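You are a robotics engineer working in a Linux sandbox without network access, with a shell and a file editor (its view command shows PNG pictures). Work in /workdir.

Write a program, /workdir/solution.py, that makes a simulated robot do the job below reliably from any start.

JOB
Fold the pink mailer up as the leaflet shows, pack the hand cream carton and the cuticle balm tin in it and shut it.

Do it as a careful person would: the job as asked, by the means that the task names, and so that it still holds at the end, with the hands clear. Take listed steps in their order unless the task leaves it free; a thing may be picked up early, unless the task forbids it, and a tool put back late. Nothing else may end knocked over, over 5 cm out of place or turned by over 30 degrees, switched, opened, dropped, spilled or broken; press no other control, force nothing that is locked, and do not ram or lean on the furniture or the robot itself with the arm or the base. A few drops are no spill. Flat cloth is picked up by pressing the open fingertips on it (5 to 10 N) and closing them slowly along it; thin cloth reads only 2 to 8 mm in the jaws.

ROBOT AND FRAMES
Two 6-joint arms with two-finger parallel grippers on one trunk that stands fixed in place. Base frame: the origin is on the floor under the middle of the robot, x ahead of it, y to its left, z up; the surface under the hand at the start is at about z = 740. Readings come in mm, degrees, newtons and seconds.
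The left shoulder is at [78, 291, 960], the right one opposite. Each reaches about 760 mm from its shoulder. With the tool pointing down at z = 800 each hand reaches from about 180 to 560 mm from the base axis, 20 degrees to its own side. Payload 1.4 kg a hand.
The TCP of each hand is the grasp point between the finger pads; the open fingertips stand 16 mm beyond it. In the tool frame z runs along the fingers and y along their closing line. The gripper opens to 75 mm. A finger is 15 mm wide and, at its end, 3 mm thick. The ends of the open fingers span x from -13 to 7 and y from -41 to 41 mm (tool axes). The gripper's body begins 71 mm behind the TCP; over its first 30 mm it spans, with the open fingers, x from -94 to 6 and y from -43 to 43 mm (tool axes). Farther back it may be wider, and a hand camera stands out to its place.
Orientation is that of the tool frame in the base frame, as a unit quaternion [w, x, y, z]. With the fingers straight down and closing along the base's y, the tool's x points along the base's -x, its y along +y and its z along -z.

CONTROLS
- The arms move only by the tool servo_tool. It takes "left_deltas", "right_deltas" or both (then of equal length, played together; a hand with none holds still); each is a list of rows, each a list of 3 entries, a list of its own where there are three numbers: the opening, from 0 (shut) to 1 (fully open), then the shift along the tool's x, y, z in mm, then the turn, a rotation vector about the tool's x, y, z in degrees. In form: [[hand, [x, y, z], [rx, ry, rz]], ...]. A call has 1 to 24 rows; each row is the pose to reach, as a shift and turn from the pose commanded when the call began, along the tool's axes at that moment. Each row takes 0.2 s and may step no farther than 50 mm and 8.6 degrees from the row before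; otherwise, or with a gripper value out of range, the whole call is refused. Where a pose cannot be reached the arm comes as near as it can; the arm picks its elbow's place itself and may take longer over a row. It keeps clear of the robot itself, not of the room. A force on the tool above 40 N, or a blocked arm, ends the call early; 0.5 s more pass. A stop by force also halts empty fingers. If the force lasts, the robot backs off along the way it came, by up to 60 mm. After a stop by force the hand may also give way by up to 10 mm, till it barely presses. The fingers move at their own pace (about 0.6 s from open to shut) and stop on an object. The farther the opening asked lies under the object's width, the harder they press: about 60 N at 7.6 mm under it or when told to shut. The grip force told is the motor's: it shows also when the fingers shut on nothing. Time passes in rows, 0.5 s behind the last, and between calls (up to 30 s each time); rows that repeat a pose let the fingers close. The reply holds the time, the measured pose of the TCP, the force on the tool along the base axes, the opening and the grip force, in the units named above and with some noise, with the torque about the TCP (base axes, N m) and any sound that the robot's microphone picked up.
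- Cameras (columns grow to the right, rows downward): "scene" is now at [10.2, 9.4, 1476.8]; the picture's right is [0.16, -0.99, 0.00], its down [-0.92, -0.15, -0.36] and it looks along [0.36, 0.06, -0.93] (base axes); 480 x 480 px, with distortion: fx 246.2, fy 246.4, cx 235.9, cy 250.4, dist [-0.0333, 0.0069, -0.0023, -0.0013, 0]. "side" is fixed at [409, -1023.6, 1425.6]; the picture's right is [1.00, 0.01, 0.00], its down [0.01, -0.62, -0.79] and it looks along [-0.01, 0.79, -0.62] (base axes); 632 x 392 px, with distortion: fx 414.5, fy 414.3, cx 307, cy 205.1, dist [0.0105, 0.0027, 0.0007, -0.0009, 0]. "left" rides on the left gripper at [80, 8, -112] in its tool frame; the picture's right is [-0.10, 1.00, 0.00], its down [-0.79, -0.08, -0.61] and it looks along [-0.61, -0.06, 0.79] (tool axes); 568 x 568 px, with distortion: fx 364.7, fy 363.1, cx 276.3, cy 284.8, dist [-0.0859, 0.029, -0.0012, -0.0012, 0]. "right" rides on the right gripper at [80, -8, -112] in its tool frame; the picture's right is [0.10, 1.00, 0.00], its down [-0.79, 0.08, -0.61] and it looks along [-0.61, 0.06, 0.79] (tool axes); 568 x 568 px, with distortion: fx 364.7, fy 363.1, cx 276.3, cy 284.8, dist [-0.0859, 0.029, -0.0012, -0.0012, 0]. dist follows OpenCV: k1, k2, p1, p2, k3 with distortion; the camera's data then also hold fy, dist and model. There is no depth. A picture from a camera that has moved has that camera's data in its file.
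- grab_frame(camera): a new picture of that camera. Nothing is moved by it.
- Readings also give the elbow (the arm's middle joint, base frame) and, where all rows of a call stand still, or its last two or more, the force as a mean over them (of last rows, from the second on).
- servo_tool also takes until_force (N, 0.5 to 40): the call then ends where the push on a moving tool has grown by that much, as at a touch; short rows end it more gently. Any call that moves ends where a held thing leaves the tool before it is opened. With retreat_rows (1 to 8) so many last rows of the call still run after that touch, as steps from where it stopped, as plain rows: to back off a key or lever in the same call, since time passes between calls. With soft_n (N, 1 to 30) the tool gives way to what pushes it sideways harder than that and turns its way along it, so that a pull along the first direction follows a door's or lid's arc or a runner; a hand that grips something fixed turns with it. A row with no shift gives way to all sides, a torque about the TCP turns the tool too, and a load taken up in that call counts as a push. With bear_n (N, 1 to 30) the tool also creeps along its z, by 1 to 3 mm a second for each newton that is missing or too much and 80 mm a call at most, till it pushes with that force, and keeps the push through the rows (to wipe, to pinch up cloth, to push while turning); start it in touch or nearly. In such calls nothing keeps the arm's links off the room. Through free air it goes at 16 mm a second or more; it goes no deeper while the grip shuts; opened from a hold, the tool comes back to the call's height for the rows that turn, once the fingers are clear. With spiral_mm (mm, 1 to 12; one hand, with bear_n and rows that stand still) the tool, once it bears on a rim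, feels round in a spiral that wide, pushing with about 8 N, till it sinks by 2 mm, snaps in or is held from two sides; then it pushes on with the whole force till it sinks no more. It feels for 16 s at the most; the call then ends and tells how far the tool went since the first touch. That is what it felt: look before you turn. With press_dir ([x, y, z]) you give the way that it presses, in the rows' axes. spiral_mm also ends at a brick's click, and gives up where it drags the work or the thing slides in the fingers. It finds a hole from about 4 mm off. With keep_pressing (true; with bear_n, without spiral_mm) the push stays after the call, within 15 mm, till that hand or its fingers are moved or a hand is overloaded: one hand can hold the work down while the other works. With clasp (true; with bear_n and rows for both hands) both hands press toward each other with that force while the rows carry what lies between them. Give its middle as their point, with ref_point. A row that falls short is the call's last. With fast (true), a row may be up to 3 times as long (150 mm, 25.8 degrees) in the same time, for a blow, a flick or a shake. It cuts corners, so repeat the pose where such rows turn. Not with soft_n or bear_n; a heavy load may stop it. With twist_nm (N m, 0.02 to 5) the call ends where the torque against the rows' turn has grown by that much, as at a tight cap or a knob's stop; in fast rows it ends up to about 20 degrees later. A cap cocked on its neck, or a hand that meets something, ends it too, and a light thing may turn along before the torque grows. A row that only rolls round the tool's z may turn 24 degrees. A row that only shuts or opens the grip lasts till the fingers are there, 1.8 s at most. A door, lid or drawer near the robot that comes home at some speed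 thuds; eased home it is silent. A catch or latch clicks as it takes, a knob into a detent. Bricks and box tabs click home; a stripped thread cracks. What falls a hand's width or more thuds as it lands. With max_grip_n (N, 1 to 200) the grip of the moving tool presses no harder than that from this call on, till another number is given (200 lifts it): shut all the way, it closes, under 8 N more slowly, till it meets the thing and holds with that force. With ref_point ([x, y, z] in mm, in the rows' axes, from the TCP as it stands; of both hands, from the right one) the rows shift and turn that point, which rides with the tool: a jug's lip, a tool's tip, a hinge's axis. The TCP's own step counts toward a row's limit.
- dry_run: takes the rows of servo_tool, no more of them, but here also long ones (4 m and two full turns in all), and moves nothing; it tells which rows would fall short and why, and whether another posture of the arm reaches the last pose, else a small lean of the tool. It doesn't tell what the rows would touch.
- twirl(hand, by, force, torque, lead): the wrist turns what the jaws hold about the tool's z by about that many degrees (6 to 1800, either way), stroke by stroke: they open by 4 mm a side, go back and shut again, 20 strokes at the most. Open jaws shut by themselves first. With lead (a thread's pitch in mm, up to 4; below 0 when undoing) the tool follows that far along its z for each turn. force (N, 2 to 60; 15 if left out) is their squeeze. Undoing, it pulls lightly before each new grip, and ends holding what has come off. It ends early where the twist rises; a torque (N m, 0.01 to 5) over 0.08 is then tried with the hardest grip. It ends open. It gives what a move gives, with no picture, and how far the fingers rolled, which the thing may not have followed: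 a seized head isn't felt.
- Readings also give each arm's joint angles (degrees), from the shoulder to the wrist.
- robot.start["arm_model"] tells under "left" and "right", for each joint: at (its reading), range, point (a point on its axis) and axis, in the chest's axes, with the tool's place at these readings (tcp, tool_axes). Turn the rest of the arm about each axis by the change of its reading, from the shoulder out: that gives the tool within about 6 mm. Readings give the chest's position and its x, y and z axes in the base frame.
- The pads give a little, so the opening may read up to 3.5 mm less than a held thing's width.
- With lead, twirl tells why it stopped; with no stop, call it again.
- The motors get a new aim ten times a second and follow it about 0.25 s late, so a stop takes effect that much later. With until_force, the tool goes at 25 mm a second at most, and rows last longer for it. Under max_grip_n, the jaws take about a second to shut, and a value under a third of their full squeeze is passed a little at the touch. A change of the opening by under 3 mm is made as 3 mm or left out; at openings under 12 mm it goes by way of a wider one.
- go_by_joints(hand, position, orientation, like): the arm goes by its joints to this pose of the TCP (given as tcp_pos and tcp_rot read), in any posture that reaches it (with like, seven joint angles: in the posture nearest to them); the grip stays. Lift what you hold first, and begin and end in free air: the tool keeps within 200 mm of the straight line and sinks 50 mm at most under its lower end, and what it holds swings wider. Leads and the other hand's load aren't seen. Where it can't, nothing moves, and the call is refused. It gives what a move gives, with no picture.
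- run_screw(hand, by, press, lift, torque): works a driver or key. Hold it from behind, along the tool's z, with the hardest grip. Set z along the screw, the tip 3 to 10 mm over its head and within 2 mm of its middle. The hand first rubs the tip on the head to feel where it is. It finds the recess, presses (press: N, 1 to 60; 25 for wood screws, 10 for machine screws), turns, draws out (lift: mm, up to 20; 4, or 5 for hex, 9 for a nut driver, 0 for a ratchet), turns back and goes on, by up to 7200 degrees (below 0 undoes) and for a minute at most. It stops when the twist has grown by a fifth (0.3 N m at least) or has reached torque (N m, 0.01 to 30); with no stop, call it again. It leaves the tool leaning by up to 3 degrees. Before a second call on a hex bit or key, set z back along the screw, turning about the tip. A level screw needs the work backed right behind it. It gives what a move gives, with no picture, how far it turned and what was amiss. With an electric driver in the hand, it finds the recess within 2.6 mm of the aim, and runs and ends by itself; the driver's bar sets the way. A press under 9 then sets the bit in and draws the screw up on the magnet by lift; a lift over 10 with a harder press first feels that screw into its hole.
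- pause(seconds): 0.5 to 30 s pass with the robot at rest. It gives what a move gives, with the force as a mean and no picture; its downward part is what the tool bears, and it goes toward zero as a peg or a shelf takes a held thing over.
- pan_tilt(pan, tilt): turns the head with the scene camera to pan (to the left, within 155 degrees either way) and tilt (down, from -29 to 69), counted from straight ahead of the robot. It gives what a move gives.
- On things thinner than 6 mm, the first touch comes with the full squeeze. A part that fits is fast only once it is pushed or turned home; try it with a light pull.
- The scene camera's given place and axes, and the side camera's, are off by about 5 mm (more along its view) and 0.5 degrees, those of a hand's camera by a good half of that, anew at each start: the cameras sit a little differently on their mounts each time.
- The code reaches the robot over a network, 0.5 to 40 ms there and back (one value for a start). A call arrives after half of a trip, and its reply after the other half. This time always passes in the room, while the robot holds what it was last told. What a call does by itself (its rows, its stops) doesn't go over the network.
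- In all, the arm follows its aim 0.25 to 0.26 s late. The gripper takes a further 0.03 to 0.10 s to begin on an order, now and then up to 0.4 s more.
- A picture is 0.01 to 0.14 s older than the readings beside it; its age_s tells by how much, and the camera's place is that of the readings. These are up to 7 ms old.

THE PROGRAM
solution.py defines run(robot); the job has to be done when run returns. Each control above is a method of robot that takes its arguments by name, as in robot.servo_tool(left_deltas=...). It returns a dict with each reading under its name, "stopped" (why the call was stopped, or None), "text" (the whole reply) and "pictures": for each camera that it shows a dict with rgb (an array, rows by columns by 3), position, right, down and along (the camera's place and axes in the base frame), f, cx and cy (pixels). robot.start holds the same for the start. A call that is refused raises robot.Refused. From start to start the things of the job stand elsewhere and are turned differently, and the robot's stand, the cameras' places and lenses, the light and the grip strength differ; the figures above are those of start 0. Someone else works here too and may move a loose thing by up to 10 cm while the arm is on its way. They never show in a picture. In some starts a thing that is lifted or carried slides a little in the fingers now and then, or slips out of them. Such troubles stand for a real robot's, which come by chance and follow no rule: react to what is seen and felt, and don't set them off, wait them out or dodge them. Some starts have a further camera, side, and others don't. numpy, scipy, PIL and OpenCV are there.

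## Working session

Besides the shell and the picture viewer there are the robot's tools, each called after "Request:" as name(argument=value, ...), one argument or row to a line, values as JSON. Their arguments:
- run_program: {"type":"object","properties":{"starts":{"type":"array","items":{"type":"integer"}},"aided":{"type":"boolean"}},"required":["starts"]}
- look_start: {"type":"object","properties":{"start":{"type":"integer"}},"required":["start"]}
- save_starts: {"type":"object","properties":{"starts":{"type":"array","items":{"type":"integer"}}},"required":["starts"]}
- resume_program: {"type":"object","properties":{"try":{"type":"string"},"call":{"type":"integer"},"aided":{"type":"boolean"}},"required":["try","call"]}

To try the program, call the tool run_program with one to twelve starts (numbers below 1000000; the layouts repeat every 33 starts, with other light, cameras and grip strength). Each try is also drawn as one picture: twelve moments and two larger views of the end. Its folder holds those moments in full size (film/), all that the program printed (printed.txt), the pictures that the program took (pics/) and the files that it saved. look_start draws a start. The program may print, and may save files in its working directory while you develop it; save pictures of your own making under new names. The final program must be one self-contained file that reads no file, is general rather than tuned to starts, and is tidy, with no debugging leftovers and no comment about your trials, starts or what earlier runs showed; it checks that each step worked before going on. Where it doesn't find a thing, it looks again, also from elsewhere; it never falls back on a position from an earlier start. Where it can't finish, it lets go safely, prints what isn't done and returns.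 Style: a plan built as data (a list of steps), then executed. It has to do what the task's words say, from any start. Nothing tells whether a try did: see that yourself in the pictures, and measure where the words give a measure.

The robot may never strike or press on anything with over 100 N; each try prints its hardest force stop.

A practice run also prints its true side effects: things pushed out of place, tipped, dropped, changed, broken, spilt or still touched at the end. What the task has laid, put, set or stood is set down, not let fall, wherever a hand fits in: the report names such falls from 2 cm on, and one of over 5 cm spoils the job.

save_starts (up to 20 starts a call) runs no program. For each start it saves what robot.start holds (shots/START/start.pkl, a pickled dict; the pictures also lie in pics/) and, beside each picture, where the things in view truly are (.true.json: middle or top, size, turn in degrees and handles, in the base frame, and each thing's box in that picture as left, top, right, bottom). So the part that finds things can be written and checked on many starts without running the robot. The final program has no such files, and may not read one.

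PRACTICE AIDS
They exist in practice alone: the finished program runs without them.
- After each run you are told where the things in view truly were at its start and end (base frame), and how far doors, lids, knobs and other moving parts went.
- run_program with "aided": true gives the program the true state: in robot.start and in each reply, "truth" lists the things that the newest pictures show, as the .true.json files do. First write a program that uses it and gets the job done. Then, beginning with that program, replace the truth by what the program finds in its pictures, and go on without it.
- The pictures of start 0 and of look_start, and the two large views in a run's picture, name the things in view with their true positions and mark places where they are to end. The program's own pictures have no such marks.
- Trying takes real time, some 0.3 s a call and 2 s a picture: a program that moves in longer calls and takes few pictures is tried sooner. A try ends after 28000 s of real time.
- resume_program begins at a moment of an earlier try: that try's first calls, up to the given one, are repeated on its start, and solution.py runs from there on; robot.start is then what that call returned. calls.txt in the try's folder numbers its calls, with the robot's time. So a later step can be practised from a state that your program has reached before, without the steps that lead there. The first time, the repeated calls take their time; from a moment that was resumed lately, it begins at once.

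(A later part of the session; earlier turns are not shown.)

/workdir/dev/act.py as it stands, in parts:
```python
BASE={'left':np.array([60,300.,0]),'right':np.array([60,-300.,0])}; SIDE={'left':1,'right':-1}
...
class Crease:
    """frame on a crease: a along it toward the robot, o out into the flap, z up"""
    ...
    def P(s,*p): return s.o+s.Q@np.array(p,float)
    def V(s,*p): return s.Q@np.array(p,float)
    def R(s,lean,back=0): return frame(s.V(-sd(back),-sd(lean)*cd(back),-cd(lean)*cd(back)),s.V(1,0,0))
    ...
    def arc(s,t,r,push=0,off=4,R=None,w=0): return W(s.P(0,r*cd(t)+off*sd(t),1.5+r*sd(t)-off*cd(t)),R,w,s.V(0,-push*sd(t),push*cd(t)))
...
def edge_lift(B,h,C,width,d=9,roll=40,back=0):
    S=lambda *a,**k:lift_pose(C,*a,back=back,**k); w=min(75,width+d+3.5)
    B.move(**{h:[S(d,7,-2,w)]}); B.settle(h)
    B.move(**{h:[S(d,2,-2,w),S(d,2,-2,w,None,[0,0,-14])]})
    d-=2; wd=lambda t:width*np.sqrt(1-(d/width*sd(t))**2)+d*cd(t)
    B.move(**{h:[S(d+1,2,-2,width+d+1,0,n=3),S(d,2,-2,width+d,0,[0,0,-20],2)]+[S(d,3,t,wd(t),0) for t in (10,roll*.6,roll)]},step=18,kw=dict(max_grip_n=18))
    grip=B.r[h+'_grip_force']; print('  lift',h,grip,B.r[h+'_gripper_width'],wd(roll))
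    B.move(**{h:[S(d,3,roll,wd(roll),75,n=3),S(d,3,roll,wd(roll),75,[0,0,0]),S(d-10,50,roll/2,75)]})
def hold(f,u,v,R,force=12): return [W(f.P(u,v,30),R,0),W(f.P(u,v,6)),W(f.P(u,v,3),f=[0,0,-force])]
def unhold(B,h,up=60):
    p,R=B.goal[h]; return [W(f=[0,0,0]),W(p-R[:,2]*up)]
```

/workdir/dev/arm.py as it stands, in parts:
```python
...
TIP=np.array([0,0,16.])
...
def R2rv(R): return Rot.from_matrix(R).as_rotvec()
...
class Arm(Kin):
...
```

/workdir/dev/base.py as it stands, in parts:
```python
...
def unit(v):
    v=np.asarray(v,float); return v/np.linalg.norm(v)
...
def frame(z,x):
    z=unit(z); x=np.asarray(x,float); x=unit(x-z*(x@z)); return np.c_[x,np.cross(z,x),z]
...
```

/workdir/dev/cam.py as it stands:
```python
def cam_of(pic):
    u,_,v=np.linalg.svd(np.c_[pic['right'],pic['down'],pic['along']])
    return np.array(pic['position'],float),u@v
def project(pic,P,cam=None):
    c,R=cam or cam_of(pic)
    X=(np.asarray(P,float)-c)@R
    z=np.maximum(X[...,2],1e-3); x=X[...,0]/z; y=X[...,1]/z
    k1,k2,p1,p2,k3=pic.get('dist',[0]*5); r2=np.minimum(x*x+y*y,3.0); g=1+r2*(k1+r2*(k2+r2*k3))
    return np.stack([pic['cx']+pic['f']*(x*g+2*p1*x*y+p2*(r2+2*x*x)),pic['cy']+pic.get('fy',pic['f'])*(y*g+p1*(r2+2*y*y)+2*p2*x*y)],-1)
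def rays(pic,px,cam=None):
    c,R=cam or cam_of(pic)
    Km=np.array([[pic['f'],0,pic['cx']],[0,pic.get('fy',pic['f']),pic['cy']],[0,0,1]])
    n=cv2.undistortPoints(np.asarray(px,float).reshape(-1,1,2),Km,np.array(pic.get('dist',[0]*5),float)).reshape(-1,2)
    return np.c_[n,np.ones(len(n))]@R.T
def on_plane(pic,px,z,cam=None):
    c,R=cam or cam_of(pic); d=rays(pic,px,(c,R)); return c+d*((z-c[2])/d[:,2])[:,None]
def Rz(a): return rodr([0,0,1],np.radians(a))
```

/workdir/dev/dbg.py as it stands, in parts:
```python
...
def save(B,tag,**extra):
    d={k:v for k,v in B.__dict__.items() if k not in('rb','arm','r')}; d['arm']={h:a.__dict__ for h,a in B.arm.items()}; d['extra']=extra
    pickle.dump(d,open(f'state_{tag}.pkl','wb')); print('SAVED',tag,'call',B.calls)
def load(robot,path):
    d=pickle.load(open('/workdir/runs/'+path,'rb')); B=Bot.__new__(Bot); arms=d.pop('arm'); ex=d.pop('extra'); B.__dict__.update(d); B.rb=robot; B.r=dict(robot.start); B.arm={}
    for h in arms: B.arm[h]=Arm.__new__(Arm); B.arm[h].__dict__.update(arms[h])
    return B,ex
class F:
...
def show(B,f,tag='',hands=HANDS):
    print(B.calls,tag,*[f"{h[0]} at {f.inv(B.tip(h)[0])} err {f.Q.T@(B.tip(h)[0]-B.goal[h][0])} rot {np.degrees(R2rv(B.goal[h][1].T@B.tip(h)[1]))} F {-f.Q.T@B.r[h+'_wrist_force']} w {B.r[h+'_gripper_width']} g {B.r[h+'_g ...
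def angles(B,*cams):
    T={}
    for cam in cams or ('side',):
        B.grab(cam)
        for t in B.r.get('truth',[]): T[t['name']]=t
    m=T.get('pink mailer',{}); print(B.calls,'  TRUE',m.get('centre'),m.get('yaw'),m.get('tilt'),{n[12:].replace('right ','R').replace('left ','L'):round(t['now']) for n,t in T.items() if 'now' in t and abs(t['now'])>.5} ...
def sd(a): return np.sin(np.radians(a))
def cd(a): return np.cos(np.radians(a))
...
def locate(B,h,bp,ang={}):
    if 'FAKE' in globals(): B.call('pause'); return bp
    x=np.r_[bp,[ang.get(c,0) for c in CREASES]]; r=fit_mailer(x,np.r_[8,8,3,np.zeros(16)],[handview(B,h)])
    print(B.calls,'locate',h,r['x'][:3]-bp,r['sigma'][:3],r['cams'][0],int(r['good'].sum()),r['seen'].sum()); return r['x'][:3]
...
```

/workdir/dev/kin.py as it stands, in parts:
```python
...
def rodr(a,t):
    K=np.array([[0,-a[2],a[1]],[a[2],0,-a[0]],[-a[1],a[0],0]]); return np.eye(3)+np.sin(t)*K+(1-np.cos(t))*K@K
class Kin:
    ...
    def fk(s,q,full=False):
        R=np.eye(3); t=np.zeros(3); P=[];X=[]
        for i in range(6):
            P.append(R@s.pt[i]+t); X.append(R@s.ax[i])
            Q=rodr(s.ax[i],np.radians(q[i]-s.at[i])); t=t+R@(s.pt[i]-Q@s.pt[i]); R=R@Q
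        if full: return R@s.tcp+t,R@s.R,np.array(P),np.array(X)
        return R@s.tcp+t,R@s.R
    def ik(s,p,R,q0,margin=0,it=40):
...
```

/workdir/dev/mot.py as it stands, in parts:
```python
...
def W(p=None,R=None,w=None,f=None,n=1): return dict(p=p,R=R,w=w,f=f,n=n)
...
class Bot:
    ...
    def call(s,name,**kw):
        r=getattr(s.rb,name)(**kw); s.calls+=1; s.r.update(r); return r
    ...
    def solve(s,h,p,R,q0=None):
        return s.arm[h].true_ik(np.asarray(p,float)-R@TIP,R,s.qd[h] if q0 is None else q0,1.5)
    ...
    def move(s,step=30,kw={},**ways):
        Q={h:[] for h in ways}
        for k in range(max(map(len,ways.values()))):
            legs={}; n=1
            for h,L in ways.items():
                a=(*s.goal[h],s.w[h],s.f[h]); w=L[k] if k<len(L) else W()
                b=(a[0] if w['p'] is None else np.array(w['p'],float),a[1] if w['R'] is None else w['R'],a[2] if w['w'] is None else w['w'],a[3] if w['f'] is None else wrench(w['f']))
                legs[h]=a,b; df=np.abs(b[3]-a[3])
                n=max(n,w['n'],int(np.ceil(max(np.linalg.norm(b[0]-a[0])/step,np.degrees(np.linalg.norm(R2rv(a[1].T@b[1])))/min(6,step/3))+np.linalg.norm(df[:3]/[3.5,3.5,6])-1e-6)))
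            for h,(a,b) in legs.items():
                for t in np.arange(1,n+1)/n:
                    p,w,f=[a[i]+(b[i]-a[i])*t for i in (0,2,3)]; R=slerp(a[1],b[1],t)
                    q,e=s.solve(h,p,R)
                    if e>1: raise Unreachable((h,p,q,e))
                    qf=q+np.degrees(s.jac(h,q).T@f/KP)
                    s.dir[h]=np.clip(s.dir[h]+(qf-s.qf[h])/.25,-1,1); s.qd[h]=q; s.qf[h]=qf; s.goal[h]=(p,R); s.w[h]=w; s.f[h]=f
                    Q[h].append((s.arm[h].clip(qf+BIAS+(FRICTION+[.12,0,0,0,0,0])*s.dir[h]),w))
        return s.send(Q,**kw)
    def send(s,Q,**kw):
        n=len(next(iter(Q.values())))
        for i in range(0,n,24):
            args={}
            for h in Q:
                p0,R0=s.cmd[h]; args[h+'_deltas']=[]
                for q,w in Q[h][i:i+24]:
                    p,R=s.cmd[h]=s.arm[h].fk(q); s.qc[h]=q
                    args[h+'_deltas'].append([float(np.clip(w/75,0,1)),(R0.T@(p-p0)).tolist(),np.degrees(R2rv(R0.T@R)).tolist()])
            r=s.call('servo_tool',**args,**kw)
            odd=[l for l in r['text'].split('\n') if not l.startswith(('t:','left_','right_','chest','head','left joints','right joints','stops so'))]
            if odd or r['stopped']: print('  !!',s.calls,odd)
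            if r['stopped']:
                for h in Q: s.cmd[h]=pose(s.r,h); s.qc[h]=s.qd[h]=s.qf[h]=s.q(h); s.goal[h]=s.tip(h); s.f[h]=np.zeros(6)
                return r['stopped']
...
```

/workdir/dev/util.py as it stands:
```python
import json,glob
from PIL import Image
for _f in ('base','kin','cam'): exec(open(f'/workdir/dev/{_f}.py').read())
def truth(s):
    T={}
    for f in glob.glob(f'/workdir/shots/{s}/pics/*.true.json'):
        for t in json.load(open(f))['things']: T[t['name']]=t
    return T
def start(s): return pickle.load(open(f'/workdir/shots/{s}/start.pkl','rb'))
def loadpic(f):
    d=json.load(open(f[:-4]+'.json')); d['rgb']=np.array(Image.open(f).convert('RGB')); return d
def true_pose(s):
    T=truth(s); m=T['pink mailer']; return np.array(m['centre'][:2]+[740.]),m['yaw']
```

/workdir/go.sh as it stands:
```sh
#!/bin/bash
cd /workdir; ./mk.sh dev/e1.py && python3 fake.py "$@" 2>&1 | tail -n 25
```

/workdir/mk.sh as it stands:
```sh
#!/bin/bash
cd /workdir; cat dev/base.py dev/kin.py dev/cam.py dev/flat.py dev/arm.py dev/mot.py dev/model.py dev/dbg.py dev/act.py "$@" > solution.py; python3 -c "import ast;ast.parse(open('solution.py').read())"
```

```bash
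cd /workdir; cat > dev/e1.py <<'E'
def run(robot):
    B,ex=load(robot,'031_start32/state_a.pkl'); bp=ex['bp']+[0,-3,0]; f=F(bp)
    C=Crease(f,(35,-56.5),(0,-1)); K=Crease(f,(10,56.5),(0,1))
    B.move(left=[W(f.P(10,-25,70),C.R(40,5),0,n=3)]+hold(f,10,-25,C.R(40,5)),right=[W(K.P(0,248,25),K.R(58,3)),W(K.P(0,245,6))]); angles(B,'side'); show(B,f)
    for o,z in ((210,6),(170,6),(130,6),(90,6),(48,10)):
        B.move(right=[W(K.P(0,o,z))],step=20); angles(B,'side')
    save(B,'a',bp=bp)
    B.move(right=[K.arc(t,48,3) for t in (35,60)],step=20); angles(B,'side')
    B.move(right=[K.arc(t,48,5,R=K.R(58-(t-60)/5,5)) for t in np.linspace(80,141,4)],step=20); angles(B,'side','scene')
    B.call('pause',seconds=7); angles(B,'side'); show(B,f)
    B.move(right=[K.arc(t,48) for t in np.linspace(120,50,4)]+[W(K.P(0,120,60))],step=20); angles(B,'side','scene')
    save(B,'b',bp=bp)
E
./go.sh 32 031_start32/state_a.pkl
```

```text
   ## body in table 30 right 732.9431429715689
SAVED a call 41
SAVED b call 49
fake ok, calls 49 time 15
```

Request:
resume_program(
  try="runs/031_start32",
  call=29,
  aided=true,
)

```text
start 32: the program ran to its end; ended at 81 s after 22 calls; force stops 1, the hardest at 40 N; side effects: ac box lid is still touched; picture: runs/032_start32/film.png
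truly, at the start (base frame, mm): pink mailer middle [424.0, -33.0, 741.0], turned -81.0 degrees; hand cream carton middle [510.0, 248.0, 750.0], turned -178.0 degrees; pink mailer inside top [427.0, -32.0, 743.0], turned -81.0 degrees; cuticle balm tin middle [546.0, -325.0, 749.0], turned -139.0 degrees; pink mailer left inner wall middle [393.0, 159.0, 741.0], turned to 0.0 degrees (shut 90.0, open 0.0); pink mailer right inner wall middle [454.0, -224.0, 741.0], turned to 0.0 degrees (shut 90.0, open 0.0); pink mailer left wall top middle [399.0, 125.0, 741.0], turned to 0.0 degrees (shut 90.0, open 0.0); pink mailer right wall top middle [448.0, -191.0, 741.0], turned to 0.0 degrees (shut 90.0, open 0.0); pink mailer right front ear middle [356.0, -160.0, 741.0], turned to -0.0 degrees (shut 90.0, open 0.0)
truly, at the end (base frame, mm): pink mailer middle [362.0, 248.0, 742.0], turned 177.0 degrees; hand cream carton middle [540.0, 339.0, 750.0], turned 131.0 degrees; pink mailer inside top [362.0, 244.0, 743.0], turned 177.0 degrees; cuticle balm tin middle [546.0, -325.0, 749.0], turned -139.0 degrees; pink mailer lid middle [352.0, 74.0, 746.0], turned to 4.9 degrees (shut 90.0, open 0.0); pink mailer back wall middle [357.0, 160.0, 741.0], turned to -0.0 degrees (shut 90.0, open 0.0); pink mailer right lid wing middle [247.0, 80.0, 746.0], turned to 0.3 degrees (shut 90.0, open 0.0); pink mailer tuck flap middle [348.0, -1.0, 770.0], turned to 37.3 degrees (shut 90.0, open 0.0); pink mailer right back ear middle [243.0, 168.0, 742.0], turned to 0.3 degrees (shut 90.0, open 0.0); pink mailer left lid wing middle [457.0, 68.0, 746.0], turned to 0.1 degrees (shut 90.0, open 0.0); pink mailer left back ear middle [472.0, 155.0, 742.0], turned to 0.3 degrees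 (shut 90.0, open 0.0); pink mailer right outer wall middle [237.0, 255.0, 742.0], turned to 0.0 degrees (shut 90.0, open 0.0); pink mailer right wall top middle [203.0, 257.0, 742.0], turned to 0.2 degrees (shut 90.0, open 0.0); pink mailer left outer wall middle [487.0, 241.0, 742.0], turned to 0.0 degrees (shut 90.0, open 0.0); pink mailer right inner wall middle [168.0, 259.0, 742.0], turned to -0.0 degrees (shut 90.0, open 0.0); pink mailer left wall top middle [522.0, 239.0, 742.0], turned to 0.0 degrees (shut 90.0, open 0.0)
truly, parts that move: pink mailer left inner wall turns from 90 (shut) to 0 (open) degrees: 0 at the start, 0 to 0 on the way, -0 at the end; pink mailer right inner wall turns from 90 (shut) to 0 (open) degrees: 0 at the start, 0 to 0 on the way, -0 at the end; pink mailer left wall top turns from 90 (shut) to 0 (open) degrees: 0 at the start, 0 to 0 on the way, 0 at the end; pink mailer right wall top turns from 90 (shut) to 0 (open) degrees: 0 at the start, 0 to 0.3 on the way, 0.2 at the end; pink mailer right front ear turns from 90 (shut) to 0 (open) degrees: -0 at the start, -0 to 0.2 on the way, 0.2 at the end; pink mailer left front ear turns from 90 (shut) to 0 (open) degrees: -0 at the start, -0 to -0 on the way, 0 at the end; pink mailer right back ear turns from 90 (shut) to 0 (open) degrees: -0 at the start, -0 to 0.3 on the way, 0.3 at the end; pink mailer right outer wall turns from 90 (shut) to 0 (open) degrees: 0 at the start, -0.1 to 0.1 on the way, 0 at the end
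31   TRUE [351.0, 61.0, 741.0] -179.0 0 {'front wall': 15, 'tuck flap': 17}
31  l at [ 12.4 -31.4   6.4] err [ 2.4 -6.4  3.4] rot [-0.3  0.5 -1.5] F [ -0.5   3.1 -20.1] w 14.4 g 0.1 r at [  8.4 303.4   4.8] err [-1.6  1.9 -1.2] rot [ 0.1 -0.2  0.1] F [-1.6  0.1 -2. ] w 0.0 g 0.0
  !! 32 ['stopped in row 2 (right hand): the force on the tool passed its limit at 40 N (the readings are from after the stop); the commanded pose is now the measured one']
33   TRUE [351.0, 58.0, 742.0] -179.0 0 {'front wall': 15, 'tuck flap': 17}
35   TRUE [356.0, 109.0, 742.0] 180.0 0 {'tuck flap': 17, 'front wall': 15}
37   TRUE [358.0, 149.0, 742.0] 179.0 0 {'tuck flap': 17, 'lid': 1, 'front wall': 15}
39   TRUE [359.0, 189.0, 742.0] 179.0 0 {'tuck flap': 17, 'lid': 1, 'front wall': 15}
41   TRUE [360.0, 225.0, 741.0] 178.0 0 {'tuck flap': 20, 'lid': 2, 'front wall': 15}
SAVED a call 41
43   TRUE [360.0, 225.0, 742.0] 178.0 0 {'tuck flap': 33, 'lid': 12, 'front wall': 15}
46   TRUE [364.0, 250.0, 742.0] 177.0 0 {'tuck flap': 68, 'lid': 3, 'front wall': 15}
48   TRUE [363.0, 252.0, 742.0] 177.0 0 {'tuck flap': 67, 'lid': 3}
48  l at [ 11.5 -36.6   6.1] err [  1.5 -11.6   3.1] rot [-0.6  0.7 -3.1] F [ 0.1  2.3 -2.2] w 0.0 g 29.3 r at [15.8 42.7 12.2] err [  5.8  20.9 -22.6] rot [6.  0.1 2. ] F [-1.6 -6.  -1.1] w 0.0 g 0.0
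51   TRUE [362.0, 248.0, 742.0] 177.0 0 {'lid': 5, 'tuck flap': 37}
SAVED b call 51
```

```bash
cd /workdir
cat > dev/e1.py <<'E'
def run(robot):
    B,ex=load(robot,'031_start32/state_a.pkl'); bp=ex['bp']+[0,-3,0]; f=F(bp)
    C=Crease(f,(35,-56.5),(0,-1)); K=Crease(f,(10,56.5),(0,1))
    B.move(left=[W(f.P(10,-25,70),C.R(40,5),0,n=5)]+hold(f,10,-25,C.R(40,5)),right=[W(K.P(0,248,25),K.R(52,3)),W(K.P(0,235,6))],kw=dict(max_grip_n=200)); angles(B,'side'); show(B,f)
    e=lambda a:np.array([0,cd(a),sd(a)])
    tip=lambda t:K.P(*(63*e(t)+109.5*e(1.65*t)+42*e(1.8*t+17)))
    B.move(right=[W(K.P(0,220,6)),W(tip(4))],step=15); angles(B,'side')
    for t in (15,30,45,60,70):
        B.move(right=[W(tip(t-7)),W(tip(t))],step=25); angles(B,'side')
    B.call('pause',seconds=7); angles(B,'side'); show(B,f)
    B.move(right=[W(tip(55)+K.V(0,20,20)),W(tip(40)+K.V(0,40,10)),W(K.P(0,200,120))],step=25); angles(B,'side','scene')
    save(B,'b',bp=bp)
E
./go.sh 32 031_start32/state_a.pkl
```

```text
SAVED b call 47
fake ok, calls 47 time 14
```

Request:
resume_program(
  try="runs/031_start32",
  call=29,
  aided=true,
)

```text
start 32: the program ran to its end; ended at 81 s after 19 calls; force stops 0; side effects: ac box is still touched; picture: runs/033_start32/film.png
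truly, at the start (base frame, mm): pink mailer middle [424.0, -33.0, 741.0], turned -81.0 degrees; hand cream carton middle [510.0, 248.0, 750.0], turned -178.0 degrees; pink mailer inside top [427.0, -32.0, 743.0], turned -81.0 degrees; cuticle balm tin middle [546.0, -325.0, 749.0], turned -139.0 degrees; pink mailer left inner wall middle [393.0, 159.0, 741.0], turned to 0.0 degrees (shut 90.0, open 0.0); pink mailer right inner wall middle [454.0, -224.0, 741.0], turned to 0.0 degrees (shut 90.0, open 0.0); pink mailer left wall top middle [399.0, 125.0, 741.0], turned to 0.0 degrees (shut 90.0, open 0.0); pink mailer right wall top middle [448.0, -191.0, 741.0], turned to 0.0 degrees (shut 90.0, open 0.0); pink mailer right front ear middle [356.0, -160.0, 741.0], turned to -0.0 degrees (shut 90.0, open 0.0)
truly, at the end (base frame, mm): pink mailer middle [350.0, 63.0, 741.0], turned -179.0 degrees; hand cream carton middle [510.0, 248.0, 750.0], turned -178.0 degrees; pink mailer inside top [350.0, 59.0, 743.0], turned -179.0 degrees; cuticle balm tin middle [546.0, -325.0, 749.0], turned -139.0 degrees; pink mailer front wall middle [348.0, 150.0, 749.0], turned to 14.6 degrees (shut 90.0, open 0.0); pink mailer tuck flap middle [353.0, -105.0, 906.0], turned to 18.8 degrees (shut 90.0, open 0.0); pink mailer right front ear middle [234.0, 147.0, 749.0], turned to 0.2 degrees (shut 90.0, open 0.0); pink mailer back wall middle [351.0, -13.0, 766.0], turned to 51.3 degrees (shut 90.0, open 0.0); pink mailer right outer wall middle [225.0, 61.0, 742.0], turned to 0.1 degrees (shut 90.0, open 0.0); pink mailer left front ear middle [463.0, 151.0, 749.0], turned to 0.0 degrees (shut 90.0, open 0.0); pink mailer lid middle [352.0, -65.0, 835.0], turned to 2.8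 degrees (shut 90.0, open 0.0); pink mailer left outer wall middle [475.0, 65.0, 742.0], turned to 0.2 degrees (shut 90.0, open 0.0); pink mailer right wall top middle [190.0, 61.0, 742.0], turned to 0.2 degrees (shut 90.0, open 0.0); pink mailer right back ear middle [236.0, -14.0, 765.0], turned to 0.1 degrees (shut 90.0, open 0.0); pink mailer right lid wing middle [247.0, -67.0, 836.0], turned to 0.3 degrees (shut 90.0, open 0.0); pink mailer left back ear middle [466.0, -10.0, 765.0], turned to 0.2 degrees (shut 90.0, open 0.0)
truly, parts that move: pink mailer left inner wall turns from 90 (shut) to 0 (open) degrees: 0 at the start, 0 to 0 on the way, 0 at the end; pink mailer right inner wall turns from 90 (shut) to 0 (open) degrees: 0 at the start, 0 to 0 on the way, -0 at the end; pink mailer left wall top turns from 90 (shut) to 0 (open) degrees: 0 at the start, 0 to 0 on the way, 0 at the end; pink mailer right wall top turns from 90 (shut) to 0 (open) degrees: 0 at the start, 0 to 0.3 on the way, 0.2 at the end; pink mailer right front ear turns from 90 (shut) to 0 (open) degrees: -0 at the start, -0 to 0.2 on the way, 0.2 at the end; pink mailer front wall turns from 90 (shut) to 0 (open) degrees: 14.6 at the start, 14.6 to 14.6 on the way, 14.6 at the end; pink mailer tuck flap turns from 90 (shut) to 0 (open) degrees: 16.9 at the start, 16.9 to 27.4 on the way, 18.8 at the end; pink mailer right outer wall turns from 90 (shut) to 0 (open) degrees: 0.1 at the start, 0.1 to 0.1 on the way, 0.1 at the end
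31   TRUE [350.0, 63.0, 741.0] -179.0 0 {'front wall': 15, 'tuck flap': 17}
31  l at [ 12.8 -30.7   1.3] err [ 2.8 -5.7 -1.7] rot [-1.1  0.3 -0.7] F [ -2.5   1.1 -18.1] w 0.0 g 42.7 r at [ 12.  292.2   4.8] err [ 2.   0.7 -1.2] rot [0.2 0.2 0.3] F [-0.4 -0.4 -2. ] w 0.0 g 0.0
33   TRUE [350.0, 63.0, 741.0] -179.0 0 {'tuck flap': 24, 'front wall': 15, 'lid': 4, 'back wall': 3}
35   TRUE [350.0, 63.0, 741.0] -179.0 0 {'tuck flap': 25, 'front wall': 15, 'lid': 11, 'back wall': 13}
37   TRUE [350.0, 63.0, 741.0] -179.0 0 {'tuck flap': 27, 'front wall': 15, 'lid': 15, 'back wall': 32}
39   TRUE [350.0, 63.0, 741.0] -179.0 0 {'tuck flap': 26, 'front wall': 15, 'lid': 15, 'back wall': 56}
41   TRUE [350.0, 63.0, 741.0] -179.0 0 {'tuck flap': 23, 'front wall': 15, 'lid': 13, 'back wall': 81}
43   TRUE [350.0, 63.0, 741.0] -179.0 0 {'tuck flap': 23, 'front wall': 15, 'lid': 13, 'back wall': 97}
45   TRUE [350.0, 63.0, 741.0] -179.0 0 {'tuck flap': 22, 'front wall': 15, 'lid': 11, 'back wall': 99}
45  l at [ 13.  -30.4   1.4] err [ 3.  -5.4 -1.6] rot [-0.9  0.5 -0.8] F [ -0.7   0.4 -16.9] w 0.0 g 42.5 r at [  9.4  -4.5 187.3] err [-0.6 -1.8  4. ] rot [-0.7  0.2  0.2] F [-2.5 -1.5 -1.7] w 0.0 g 0.0
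48   TRUE [350.0, 63.0, 741.0] -179.0 0 {'front wall': 15, 'tuck flap': 19, 'back wall': 51, 'lid': 3}
SAVED b call 48
```

```bash
cd /workdir
cat > dev/e1.py <<'E'
def run(robot):
    B,ex=load(robot,'033_start32/state_b.pkl'); bp=ex['bp']+[0,0,0]; f=F(bp)
    C=Crease(f,(35,-56.5),(0,-1)); K=Crease(f,(10,56.5),(0,1))
    B.move(right=[W(K.P(0,130,40),K.R(58,3)),W(K.P(0,60,20)),K.arc(45,46)]); angles(B,'side')
    B.move(right=[K.arc(t,46,4,R=K.R(58-(t-60)/6,5)) for t in (65,85,105)],step=20); angles(B,'side')
    B.move(right=[K.arc(t,46,5,R=K.R(58-(t-60)/6,5)) for t in (123,141)],step=20); angles(B,'side','scene')
    B.call('pause',seconds=7); angles(B,'side'); show(B,f)
    B.move(right=[K.arc(t,46) for t in np.linspace(120,60,4)]+[W(K.P(0,100,80))],step=20); angles(B,'side','scene')
    save(B,'b',bp=bp)
    Rh=K.R(8,5)
    B.move(right=[W(K.P(0,130,150),Rh),W(f.P(-40,150,270)),W(f.P(-40,10,270))],left=unhold(B,'left',90)+[W(C.P(0,85,40),C.R(50,5)),W(C.P(0,75,5))]); angles(B,'side')
    B.move(right=hold(f,-40,12,Rh)); angles(B,'side','scene')
    B.move(left=[W(C.P(0,56,5))]+[C.arc(t,48,3+t/60,R=C.R(50-t/14,5)) for t in np.linspace(20,141,7)],step=20); angles(B,'side')
    B.call('pause',seconds=7); angles(B,'side'); show(B,f)
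    B.move(left=[C.arc(t,48) for t in np.linspace(120,60,4)]+[W(C.P(0,80,100))],step=20); angles(B,'side','scene')
    B.move(right=unhold(B,'right',100)+[W(f.P(0,0,270)),W(f.P(0,200,270))]); angles(B,'side','scene')
    save(B,'c',bp=bp)
E
./go.sh 32 033_start32/state_b.pkl
```

```text
SAVED b call 58
Traceback (most recent call last):
  File "/workdir/fake.py", line 42, in <module>
    r=R(); G['run'](r); print('fake ok, calls',r.n,'time',round(r.t))
           ~~~~~~~~^^^
  File "<string>", line 427, in run
  File "<string>", line 202, in move
Unreachable: ('right', array([ 391.8,  -81.9, 1010. ]), array([27.1, 32. , 52.7, 86.5, 85.2, 30.4]), np.float64(9.004377273964106))
```

```bash
cd /workdir; cat > /tmp/ft.py <<'E'
exec(open('/workdir/dev/util.py').read())
for f in ('flat','arm','mot'): exec(open(f'/workdir/dev/{f}.py').read())
A=Arm(start(32),'left')
for z in (60,120,180,240,300):
    row=[]
    for r in (200,300,400,450,500,550,600,650):
        ok=[]
        q=np.array([0,40,60,60,90,0.])
        for l in range(90,-61,-5):
            R=frame([sd(l) if 0 else np.sin(np.radians(l)),0,-np.cos(np.radians(l))],[-np.cos(np.radians(l)),0,-np.sin(np.radians(l))]); p=np.array([60+r,300,740+z])-R@TIP
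            q1,e=A.ik(p,R,q,2)
            if e<1: ok.append(l); q=q1
        row.append(f'{r}:({min(ok)},{max(ok)})' if ok else f'{r}:-')
    print(z,*row)
E
python3 /tmp/ft.py
```

```text
60 200:(-50,35) 300:(-30,55) 400:(-15,70) 450:(-5,75) 500:(5,80) 550:(15,85) 600:(30,90) 650:(40,90)
120 200:(-40,50) 300:(-25,60) 400:(-10,75) 450:(0,80) 500:(10,85) 550:(20,90) 600:(30,90) 650:(40,90)
180 200:(-25,60) 300:(-15,70) 400:(0,85) 450:(5,85) 500:(15,90) 550:(25,90) 600:(35,90) 650:(45,90)
240 200:(-5,70) 300:(0,80) 400:(10,90) 450:(15,90) 500:(20,90) 550:(30,90) 600:(40,90) 650:(50,90)
300 200:(10,75) 300:(10,90) 400:(20,90) 450:(25,90) 500:(30,90) 550:(40,90) 600:(50,90) 650:(55,90)
```

```bash
cd /workdir; cat >> dev/act.py <<'E'
def easy(B,h,p,R):
    """R, leaned outward as far as the wrist needs at p"""
    d=unit((np.asarray(p)-BASE[h])*[1,1,0]); ax=np.cross(d,[0,0,1]); q=B.qd[h]
    for a in range(0,70,3):
        Q=rodr(ax,np.radians(a))@R; q,e=B.solve(h,p,Q,q)
        if e<1 and q[3]<82: return Q
    return R
def via(B,h,p,R,w=None): return W(p,easy(B,h,p,R),w)
def fold_front(B,f,t=141):
    C=Crease(f,(0,-56.5),(0,-1))
    B.move(left=[W(C.P(0,95,50),C.R(50,5),0),W(C.P(0,75,5))],right=hold(f,-5,32,C.R(-30,12)),kw=dict(max_grip_n=200))
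    B.move(left=[W(C.P(0,56,5))]+[C.arc(a,48,3+a/60,R=C.R(50-a/14,5)) for a in np.linspace(20,t,7)],step=20); angles(B,'side')
    B.call('pause',seconds=7)
    B.move(left=[C.arc(a,48) for a in np.linspace(120,65,4)]+[W(C.P(0,50,110))],step=20); angles(B,'side')
def fold_back(B,f,t=141):
    K=Crease(f,(0,56.5),(0,1)); e=lambda a:np.array([0,cd(a),sd(a)]); Rh=K.R(-12,5)
    tip=lambda t:K.P(*(63*e(t)+109.5*e(1.65*t)+42*e(1.8*t+17)))
    B.move(left=[W(f.P(0,-45,110),Rh,0),W(f.P(0,-35,65))]+hold(f,0,-22,Rh),right=[W(K.P(0,258,45),K.R(52,3),0),W(K.P(0,240,6))],kw=dict(max_grip_n=200))
    B.move(right=[W(K.P(0,220,6))]+[W(tip(a)) for a in np.linspace(4,72,8)],step=20); angles(B,'side')
    B.call('pause',seconds=6)
    B.move(right=[W(tip(55)+K.V(0,20,20)),W(tip(40)+K.V(0,40,10)),W(K.P(0,200,120)),W(K.P(0,130,40),K.R(58,3))],step=25); angles(B,'side')
    B.move(right=[W(K.P(0,60,20))]+[K.arc(a,46,2+a/40,R=K.R(58-max(0,a-60)/6,5)) for a in np.linspace(45,t,6)],step=20); angles(B,'side','scene')
    B.call('pause',seconds=7); angles(B,'side'); show(B,f)
    B.move(right=[K.arc(a,46) for a in np.linspace(120,60,4)]+[W(K.P(0,120,60))],step=20); angles(B,'side')
E
cat > dev/e1.py <<'E'
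def run(robot):
    B,ex=load(robot,'023_start32/state_a.pkl'); bp=ex['bp']; f=F(bp)
    C=Crease(f,(35,-56.5),(0,-1))
    B.move(left=[W(C.P(0,30,60),C.R(2),75)],right=[W(f.P(0,100,60),C.R(-30,12),0)])
    bp=locate(B,'left',bp); f=F(bp); C=Crease(f,(35,-56.5),(0,-1))
    B.move(right=[W(f.P(0,180,60))])
    edge_lift(B,'left',C,62.5); angles(B,'side')
    B.move(left=[W(C.P(0,70,90),C.R(30,5),0)])
    fold_front(B,f); T=Crease(f,(20,229.2),(0,1))
    B.move(right=unhold(B,'right')+[W(T.P(0,30,60),T.R(2),75)])
    bp=locate(B,'right',bp,{'front':82}); f=F(bp); T=Crease(f,(20,229.2),(0,1))
    edge_lift(B,'right',T,56); angles(B,'side')
    B.move(right=[W(T.P(0,70,90),T.R(30,5),0)])
    save(B,'a',bp=bp)
    fold_back(B,f)
    B.move(left=unhold(B,'left',100)+[via(B,'left',f.P(0,-120,130),C.R(15,10),75)]); angles(B,'side','scene','left','right')
    save(B,'b',bp=bp)
E
./go.sh 32 023_start32/state_a.pkl
```

```text
  lift left 0.1 10.464907436984273 67.70013573786615
   ## step 31 right 0 57.63005054840174 9.52173678028768
  lift right 0.0 9.557948792445638 61.181253947007185
SAVED a call 42
SAVED b call 56
fake ok, calls 56 time 64
```

```bash
cd /workdir; cat > /tmp/e.py <<'E'
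def run(robot):
    B,ex=load(robot,'023_start32/state_a.pkl'); bp=ex['bp']; f=F(bp)
    C=Crease(f,(0,-56.5),(0,-1))
    B.move(right=hold(f,-5,32,C.R(-30,12))); print(B.qd['right'],B.qc['right']-B.qd['right'],B.cmd['right'][0]-B.arm['right'].fk(B.qd['right'])[0])
    for w in unhold(B,'right'): B.move(right=[w]);  print(B.qd['right'],B.qc['right']-B.qd['right'],B.cmd['right'][0]-B.arm['right'].fk(B.qd['right'])[0])
E
./mk.sh /tmp/e.py; python3 fake.py 32 023_start32/state_a.pkl
```

```text
[ 38.   40.1 113.2  -1.   74.5  47.8] [-0.3  4.4  2.5  6.3  5.3 -1.9] [-36.3 -50.  -51. ]
   ## step 13 right 0 57.630050548477044 9.521736780277088
[ 38.   40.1 113.2  -1.   74.5  47.8] [-0.3 -0.8 -0.6 -0.3 -0.4  0.4] [7.2 4.7 9.6]
[ 35.3  27.8 119.1   6.1  73.3  45.3] [-0.4 -0.8  0.4  0.3 -0.4 -0.4] [-0.6 -2.4  3.4]
fake ok, calls 14 time 6
```

```bash
cd /workdir; python3 - <<'E'
s=open('dev/mot.py').read()
s=s.replace("+np.linalg.norm(df[:3]/[3.5,3.5,6])-1e-6)))","+np.linalg.norm(df[:3])/10-1e-6)))")
s=s.replace("""    def send(s,Q,**kw):
        n=len(next(iter(Q.values())))
""","""    def split(s,Q):
        out={h:[] for h in Q}; last={h:s.qc[h] for h in Q}
        for rows in zip(*Q.values()):
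            ends=[(s.arm[h].fk(last[h]),s.arm[h].fk(q)) for h,(q,_) in zip(Q,rows)]
            n=1+int(max(max(np.linalg.norm(a[0]-b[0])/46,np.degrees(np.linalg.norm(R2rv(a[1].T@b[1])))/8) for a,b in ends))
            for h,(q,w) in zip(Q,rows):
                out[h]+=[(last[h]+(q-last[h])*k/n,w) for k in range(1,n+1)]; last[h]=q
        return out
    def send(s,Q,**kw):
        Q=s.split(Q); n=len(next(iter(Q.values())))
""")
open('dev/mot.py','w').write(s)
E
./go.sh 32 023_start32/state_a.pkl
```

```text
  lift left 0.1 10.464907436984273 67.70013573786615
  lift right 0.0 9.557948792445638 61.181253947007185
SAVED a call 42
SAVED b call 56
fake ok, calls 56 time 60
```

Request:
resume_program(
  try="runs/023_start32",
  call=11,
  aided=true,
)

```text
start 32: the program ran to its end; ended at 109 s after 47 calls; force stops 1, the hardest at 40 N; side effects: none; picture: runs/034_start32/film.png
truly, at the start (base frame, mm): pink mailer middle [424.0, -33.0, 741.0], turned -81.0 degrees; hand cream carton middle [510.0, 248.0, 750.0], turned -178.0 degrees; pink mailer inside top [427.0, -32.0, 743.0], turned -81.0 degrees; cuticle balm tin middle [546.0, -325.0, 749.0], turned -139.0 degrees; pink mailer left inner wall middle [393.0, 159.0, 741.0], turned to 0.0 degrees (shut 90.0, open 0.0); pink mailer right inner wall middle [454.0, -224.0, 741.0], turned to 0.0 degrees (shut 90.0, open 0.0); pink mailer left wall top middle [399.0, 125.0, 741.0], turned to 0.0 degrees (shut 90.0, open 0.0); pink mailer right wall top middle [448.0, -191.0, 741.0], turned to 0.0 degrees (shut 90.0, open 0.0); pink mailer right front ear middle [356.0, -160.0, 741.0], turned to -0.0 degrees (shut 90.0, open 0.0)
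truly, at the end (base frame, mm): pink mailer middle [354.0, 90.0, 741.0], turned 165.0 degrees; hand cream carton middle [510.0, 248.0, 750.0], turned -178.0 degrees; pink mailer inside top [353.0, 86.0, 743.0], turned 165.0 degrees; cuticle balm tin middle [546.0, -325.0, 749.0], turned -139.0 degrees; pink mailer left lid wing middle [421.0, -66.0, 832.0], turned to 1.4 degrees (shut 90.0, open 0.0); pink mailer lid middle [319.0, -39.0, 831.0], turned to 0.9 degrees (shut 90.0, open 0.0); pink mailer tuck flap middle [307.0, -82.0, 899.0], turned to 19.3 degrees (shut 90.0, open 0.0); pink mailer front wall middle [371.0, 149.0, 772.0], turned to 80.5 degrees (shut 90.0, open 0.0); pink mailer right front ear middle [260.0, 180.0, 771.0], turned to -0.7 degrees (shut 90.0, open 0.0); pink mailer back wall middle [334.0, 15.0, 765.0], turned to 49.1 degrees (shut 90.0, open 0.0); pink mailer left back ear middle [445.0, -14.0, 764.0], turned to 0.4 degrees (shut 90.0, open 0.0); pink mailer right lid wing middle [217.0, -11.0, 832.0], turned to 0.3 degrees (shut 90.0, open 0.0); pink mailer left front ear middle [482.0, 119.0, 771.0], turned to -0.7 degrees (shut 90.0, open 0.0); pink mailer right outer wall middle [234.0, 123.0, 742.0], turned to 0.1 degrees (shut 90.0, open 0.0); pink mailer right wall top middle [200.0, 132.0, 742.0], turned to 0.2 degrees (shut 90.0, open 0.0); pink mailer right back ear middle [223.0, 46.0, 764.0], turned to 0.1 degrees (shut 90.0, open 0.0)
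truly, parts that move: pink mailer left inner wall turns from 90 (shut) to 0 (open) degrees: 0 at the start, 0 to 0 on the way, -0 at the end; pink mailer right inner wall turns from 90 (shut) to 0 (open) degrees: 0 at the start, 0 to 0 on the way, -0 at the end; pink mailer left wall top turns from 90 (shut) to 0 (open) degrees: 0 at the start, 0 to 0 on the way, -0 at the end; pink mailer right wall top turns from 90 (shut) to 0 (open) degrees: 0 at the start, 0 to 0.3 on the way, 0.2 at the end; pink mailer right front ear turns from 90 (shut) to 0 (open) degrees: -0 at the start, -9.2 to 0.2 on the way, -0.7 at the end; pink mailer left front ear turns from 90 (shut) to 0 (open) degrees: -0 at the start, -9.2 to 0.1 on the way, -0.7 at the end; pink mailer right back ear turns from 90 (shut) to 0 (open) degrees: -0 at the start, -0 to 0.1 on the way, 0.1 at the end; pink mailer right outer wall turns from 90 (shut) to 0 (open) degrees: 0 at the start, -0.1 to 0.4 on the way, 0.1 at the end
13 locate left [-2.8 -0.2 -0.1] [1.2 0.9 0.2] [0.  0.  0.1 0.2 0.1 0. ] 104 140
  !! 20 ['stopped in row 14 (left hand): the held thing left the tool; the commanded pose is now the measured one']
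  lift left 0.1 31.0 67.70013573786615
22   TRUE [351.0, 60.0, 742.0] -179.0 0 {'front wall': 14}
26   TRUE [351.0, 60.0, 741.0] -179.0 0 {'front wall': 138, 'Rfront ear': -6, 'Lfront ear': -6}
29   TRUE [351.0, 60.0, 741.0] -179.0 0 {'front wall': 82, 'Rfront ear': -1, 'Lfront ear': -1}
31 locate right [ 3.6 -4.5  0.2] [1.3 0.9 0.2] [-0.   0.   0.8  0.  -0.8  0.1] 84 142
  lift right 15.5 52.2 61.181253947007185
38   TRUE [350.0, 63.0, 742.0] -179.0 0 {'tuck flap': 18, 'front wall': 82, 'Lfront ear': -1, 'Rfront ear': -1}
SAVED a call 39
  !! 40 ['stopped in row 12 (left hand): the force on the tool passed its limit at 40 N (the readings are from after the stop); the commanded pose is now the measured one']
  !! 42 ['the left forearm leant on something, up to 4 N']
43   TRUE [353.0, 84.0, 741.0] 163.0 0 {'tuck flap': 18, 'back wall': 96, 'front wall': 81, 'lid': 9, 'Lfront ear': -1, 'Rfront ear': -1}
46   TRUE [353.0, 84.0, 741.0] 163.0 0 {'front wall': 81, 'back wall': 49, 'lid': 1, 'Lfront ear': -1, 'Rfront ear': -1, 'tuck flap': 19}
49   TRUE [354.0, 88.0, 741.0] 163.0 0 {'back wall': 84, 'front wall': 80, 'lid': 1, 'Llid wing': 1, 'Lfront ear': -1, 'Rfront ear': -1}
51   TRUE [354.0, 89.0, 742.0] 164.0 0 {'back wall': 84, 'front wall': 80, 'lid': 1, 'Llid wing': 1, 'Lfront ear': -1, 'Rfront ear': -1}
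51  l at [ -4.  -20.3   4.3] err [-2.  -3.5  0.1] rot [-0.5 -0.4 -0.5] F [ 0.5  1.7 -1.5] w 0.0 g 38.9 r at [ 7.9 31.7 18.5] err [  7.9   8.4 -15. ] rot [3.  0.7 1.5] F [-2.4 -3.7 -2.3] w 0.0 g 42.6
53   TRUE [354.0, 90.0, 741.0] 165.0 0 {'front wall': 80, 'back wall': 49, 'Llid wing': 1, 'lid': 1, 'tuck flap': 19, 'Lfront ear': -1, 'Rfront ear': -1}
58   TRUE [354.0, 90.0, 741.0] 165.0 0 {'Llid wing': 1, 'lid': 1, 'tuck flap': 19, 'front wall': 80, 'Rfront ear': -1, 'back wall': 49, 'Lfront ear': -1}
SAVED b call 58
```

```bash
cd /workdir
sed -i 's|np.linalg.norm(df\[:3\])/10|np.linalg.norm(df[:3])/5|' dev/mot.py
python3 - <<'E'
s=open('/workdir/dev/act.py').read()
s=s.replace("return [W(f.P(u,v,30),R,0),W(f.P(u,v,6)),W(f.P(u,v,3),f=[0,0,-force])]","return [W(f.P(u,v,30),R,0),W(f.P(u,v,9),n=2),W(f.P(u,v,3),n=2),W(f=[0,0,-force])]")
open('/workdir/dev/act.py','w').write(s)
E
cat > dev/e1.py <<'E'
def run(robot):
    B,ex=load(robot,'034_start32/state_a.pkl'); bp=np.array([351,67.8,-178.7]); f=F(bp)
    C=Crease(f,(35,-56.5),(0,-1))
    fold_back(B,f)
    B.move(left=unhold(B,'left',100)+[via(B,'left',f.P(0,-120,130),C.R(15,10),75)]); angles(B,'side','scene','left','right')
    save(B,'b',bp=bp)
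E
./go.sh 32 034_start32/state_a.pkl
```

```text
SAVED b call 53
fake ok, calls 53 time 22
```

Request:
resume_program(
  try="runs/034_start32",
  call=39,
  aided=true,
)

```text
start 32: the program ran to its end; ended at 110 s after 18 calls; force stops 0; side effects: none; picture: runs/035_start32/film.png
truly, at the start (base frame, mm): pink mailer middle [424.0, -33.0, 741.0], turned -81.0 degrees; hand cream carton middle [510.0, 248.0, 750.0], turned -178.0 degrees; pink mailer inside top [427.0, -32.0, 743.0], turned -81.0 degrees; cuticle balm tin middle [546.0, -325.0, 749.0], turned -139.0 degrees; pink mailer left inner wall middle [393.0, 159.0, 741.0], turned to 0.0 degrees (shut 90.0, open 0.0); pink mailer right inner wall middle [454.0, -224.0, 741.0], turned to 0.0 degrees (shut 90.0, open 0.0); pink mailer left wall top middle [399.0, 125.0, 741.0], turned to 0.0 degrees (shut 90.0, open 0.0); pink mailer right wall top middle [448.0, -191.0, 741.0], turned to 0.0 degrees (shut 90.0, open 0.0); pink mailer right front ear middle [356.0, -160.0, 741.0], turned to -0.0 degrees (shut 90.0, open 0.0)
truly, at the end (base frame, mm): pink mailer middle [351.0, 64.0, 741.0], turned 180.0 degrees; hand cream carton middle [510.0, 248.0, 750.0], turned -178.0 degrees; pink mailer inside top [351.0, 60.0, 743.0], turned 180.0 degrees; cuticle balm tin middle [546.0, -325.0, 749.0], turned -139.0 degrees; pink mailer lid middle [350.0, -59.0, 839.0], turned to -0.4 degrees (shut 90.0, open 0.0); pink mailer tuck flap middle [350.0, -106.0, 907.0], turned to 0.3 degrees (shut 90.0, open 0.0); pink mailer back wall middle [351.0, -10.0, 768.0], turned to 56.0 degrees (shut 90.0, open 0.0); pink mailer front wall middle [351.0, 125.0, 772.0], turned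 to 81.4 degrees (shut 90.0, open 0.0); pink mailer left lid wing middle [456.0, -59.0, 839.0], turned to 0.1 degrees (shut 90.0, open 0.0); pink mailer right lid wing middle [245.0, -59.0, 839.0], turned to 0.3 degrees (shut 90.0, open 0.0); pink mailer left back ear middle [466.0, -10.0, 767.0], turned to 0.4 degrees (shut 90.0, open 0.0); pink mailer right front ear middle [236.0, 125.0, 771.0], turned to -0.7 degrees (shut 90.0, open 0.0); pink mailer right back ear middle [236.0, -9.0, 766.0], turned to 0.0 degrees (shut 90.0, open 0.0); pink mailer left front ear middle [466.0, 125.0, 771.0], turned to -0.7 degrees (shut 90.0, open 0.0); pink mailer right outer wall middle [226.0, 64.0, 742.0], turned to 0.0 degrees (shut 90.0, open 0.0); pink mailer left outer wall middle [476.0, 63.0, 742.0], turned to 0.0 degrees (shut 90.0, open 0.0)
truly, parts that move: pink mailer left inner wall turns from 90 (shut) to 0 (open) degrees: 0 at the start, 0 to 0 on the way, -0 at the end; pink mailer right inner wall turns from 90 (shut) to 0 (open) degrees: 0 at the start, 0 to 0 on the way, -0 at the end; pink mailer left wall top turns from 90 (shut) to 0 (open) degrees: 0 at the start, 0 to 0 on the way, -0 at the end; pink mailer right wall top turns from 90 (shut) to 0 (open) degrees: 0 at the start, 0 to 0.3 on the way, 0.2 at the end; pink mailer right front ear turns from 90 (shut) to 0 (open) degrees: -0 at the start, -9.2 to 0.2 on the way, -0.7 at the end; pink mailer left front ear turns from 90 (shut) to 0 (open) degrees: -0 at the start, -9.2 to 0.1 on the way, -0.7 at the end; pink mailer right back ear turns from 90 (shut) to 0 (open) degrees: -0 at the start, -0 to -0 on the way, 0 at the end; pink mailer right outer wall turns from 90 (shut) to 0 (open) degrees: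 0 at the start, -0.1 to 0.2 on the way, 0 at the end
  !! 41 ['the left forearm leant on something, up to 8 N']
42   TRUE [351.0, 64.0, 741.0] 180.0 0 {'tuck flap': 2, 'front wall': 81, 'back wall': 102, 'lid': 9, 'Lfront ear': -1, 'Rfront ear': -1}
45   TRUE [351.0, 64.0, 741.0] 180.0 0 {'front wall': 81, 'lid': 1, 'back wall': 55, 'Lfront ear': -1, 'Rfront ear': -1, 'tuck flap': 2}
48   TRUE [351.0, 64.0, 741.0] 180.0 0 {'back wall': 108, 'front wall': 81, 'lid': -1, 'Lfront ear': -1, 'Rfront ear': -1}
50   TRUE [351.0, 64.0, 741.0] 180.0 0 {'back wall': 108, 'front wall': 81, 'lid': -1, 'Lfront ear': -1, 'Rfront ear': -1}
50  l at [ -3.3 -19.4   1.6] err [-3.3  2.6 -1.4] rot [ 1.6 -0.7 -1.1] F [ -0.4   4.8 -18.9] w 0.0 g 39.1 r at [ 2.7 54.3  9.4] err [  2.7  31.  -24.2] rot [6.8 0.  3.4] F [ -2.6 -13.9  -7.5] w 0.0 g 43.1
52   TRUE [351.0, 64.0, 741.0] 180.0 0 {'front wall': 81, 'back wall': 56, 'Lfront ear': -1, 'Rfront ear': -1}
57   TRUE [351.0, 64.0, 741.0] 180.0 0 {'back wall': 56, 'front wall': 81, 'Rfront ear': -1, 'Lfront ear': -1}
SAVED b call 57
```

```bash
cd /workdir; ls runs/035_start32/pics | grep png | tr '\n' ' '; python3 - <<'E'
from PIL import Image
import glob
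fs=sorted(glob.glob('runs/035_start32/pics/*side.png')); gs=sorted(glob.glob('runs/035_start32/pics/*scene.png'))
W=Image.new('RGB',(1200,560))
W.paste(Image.open(fs[3]).crop((180,60,400,266)).resize((600,560),Image.LANCZOS),(0,0))
W.paste(Image.open(gs[0]).crop((100,160,340,384)).resize((600,560),Image.LANCZOS),(600,0)); W.save('v.png')
E
```

```text
057_side.png 061_side.png 064_side.png 065_scene.png 068_side.png 070_side.png 072_side.png 073_scene.png 074_left.png 075_right.png 
```

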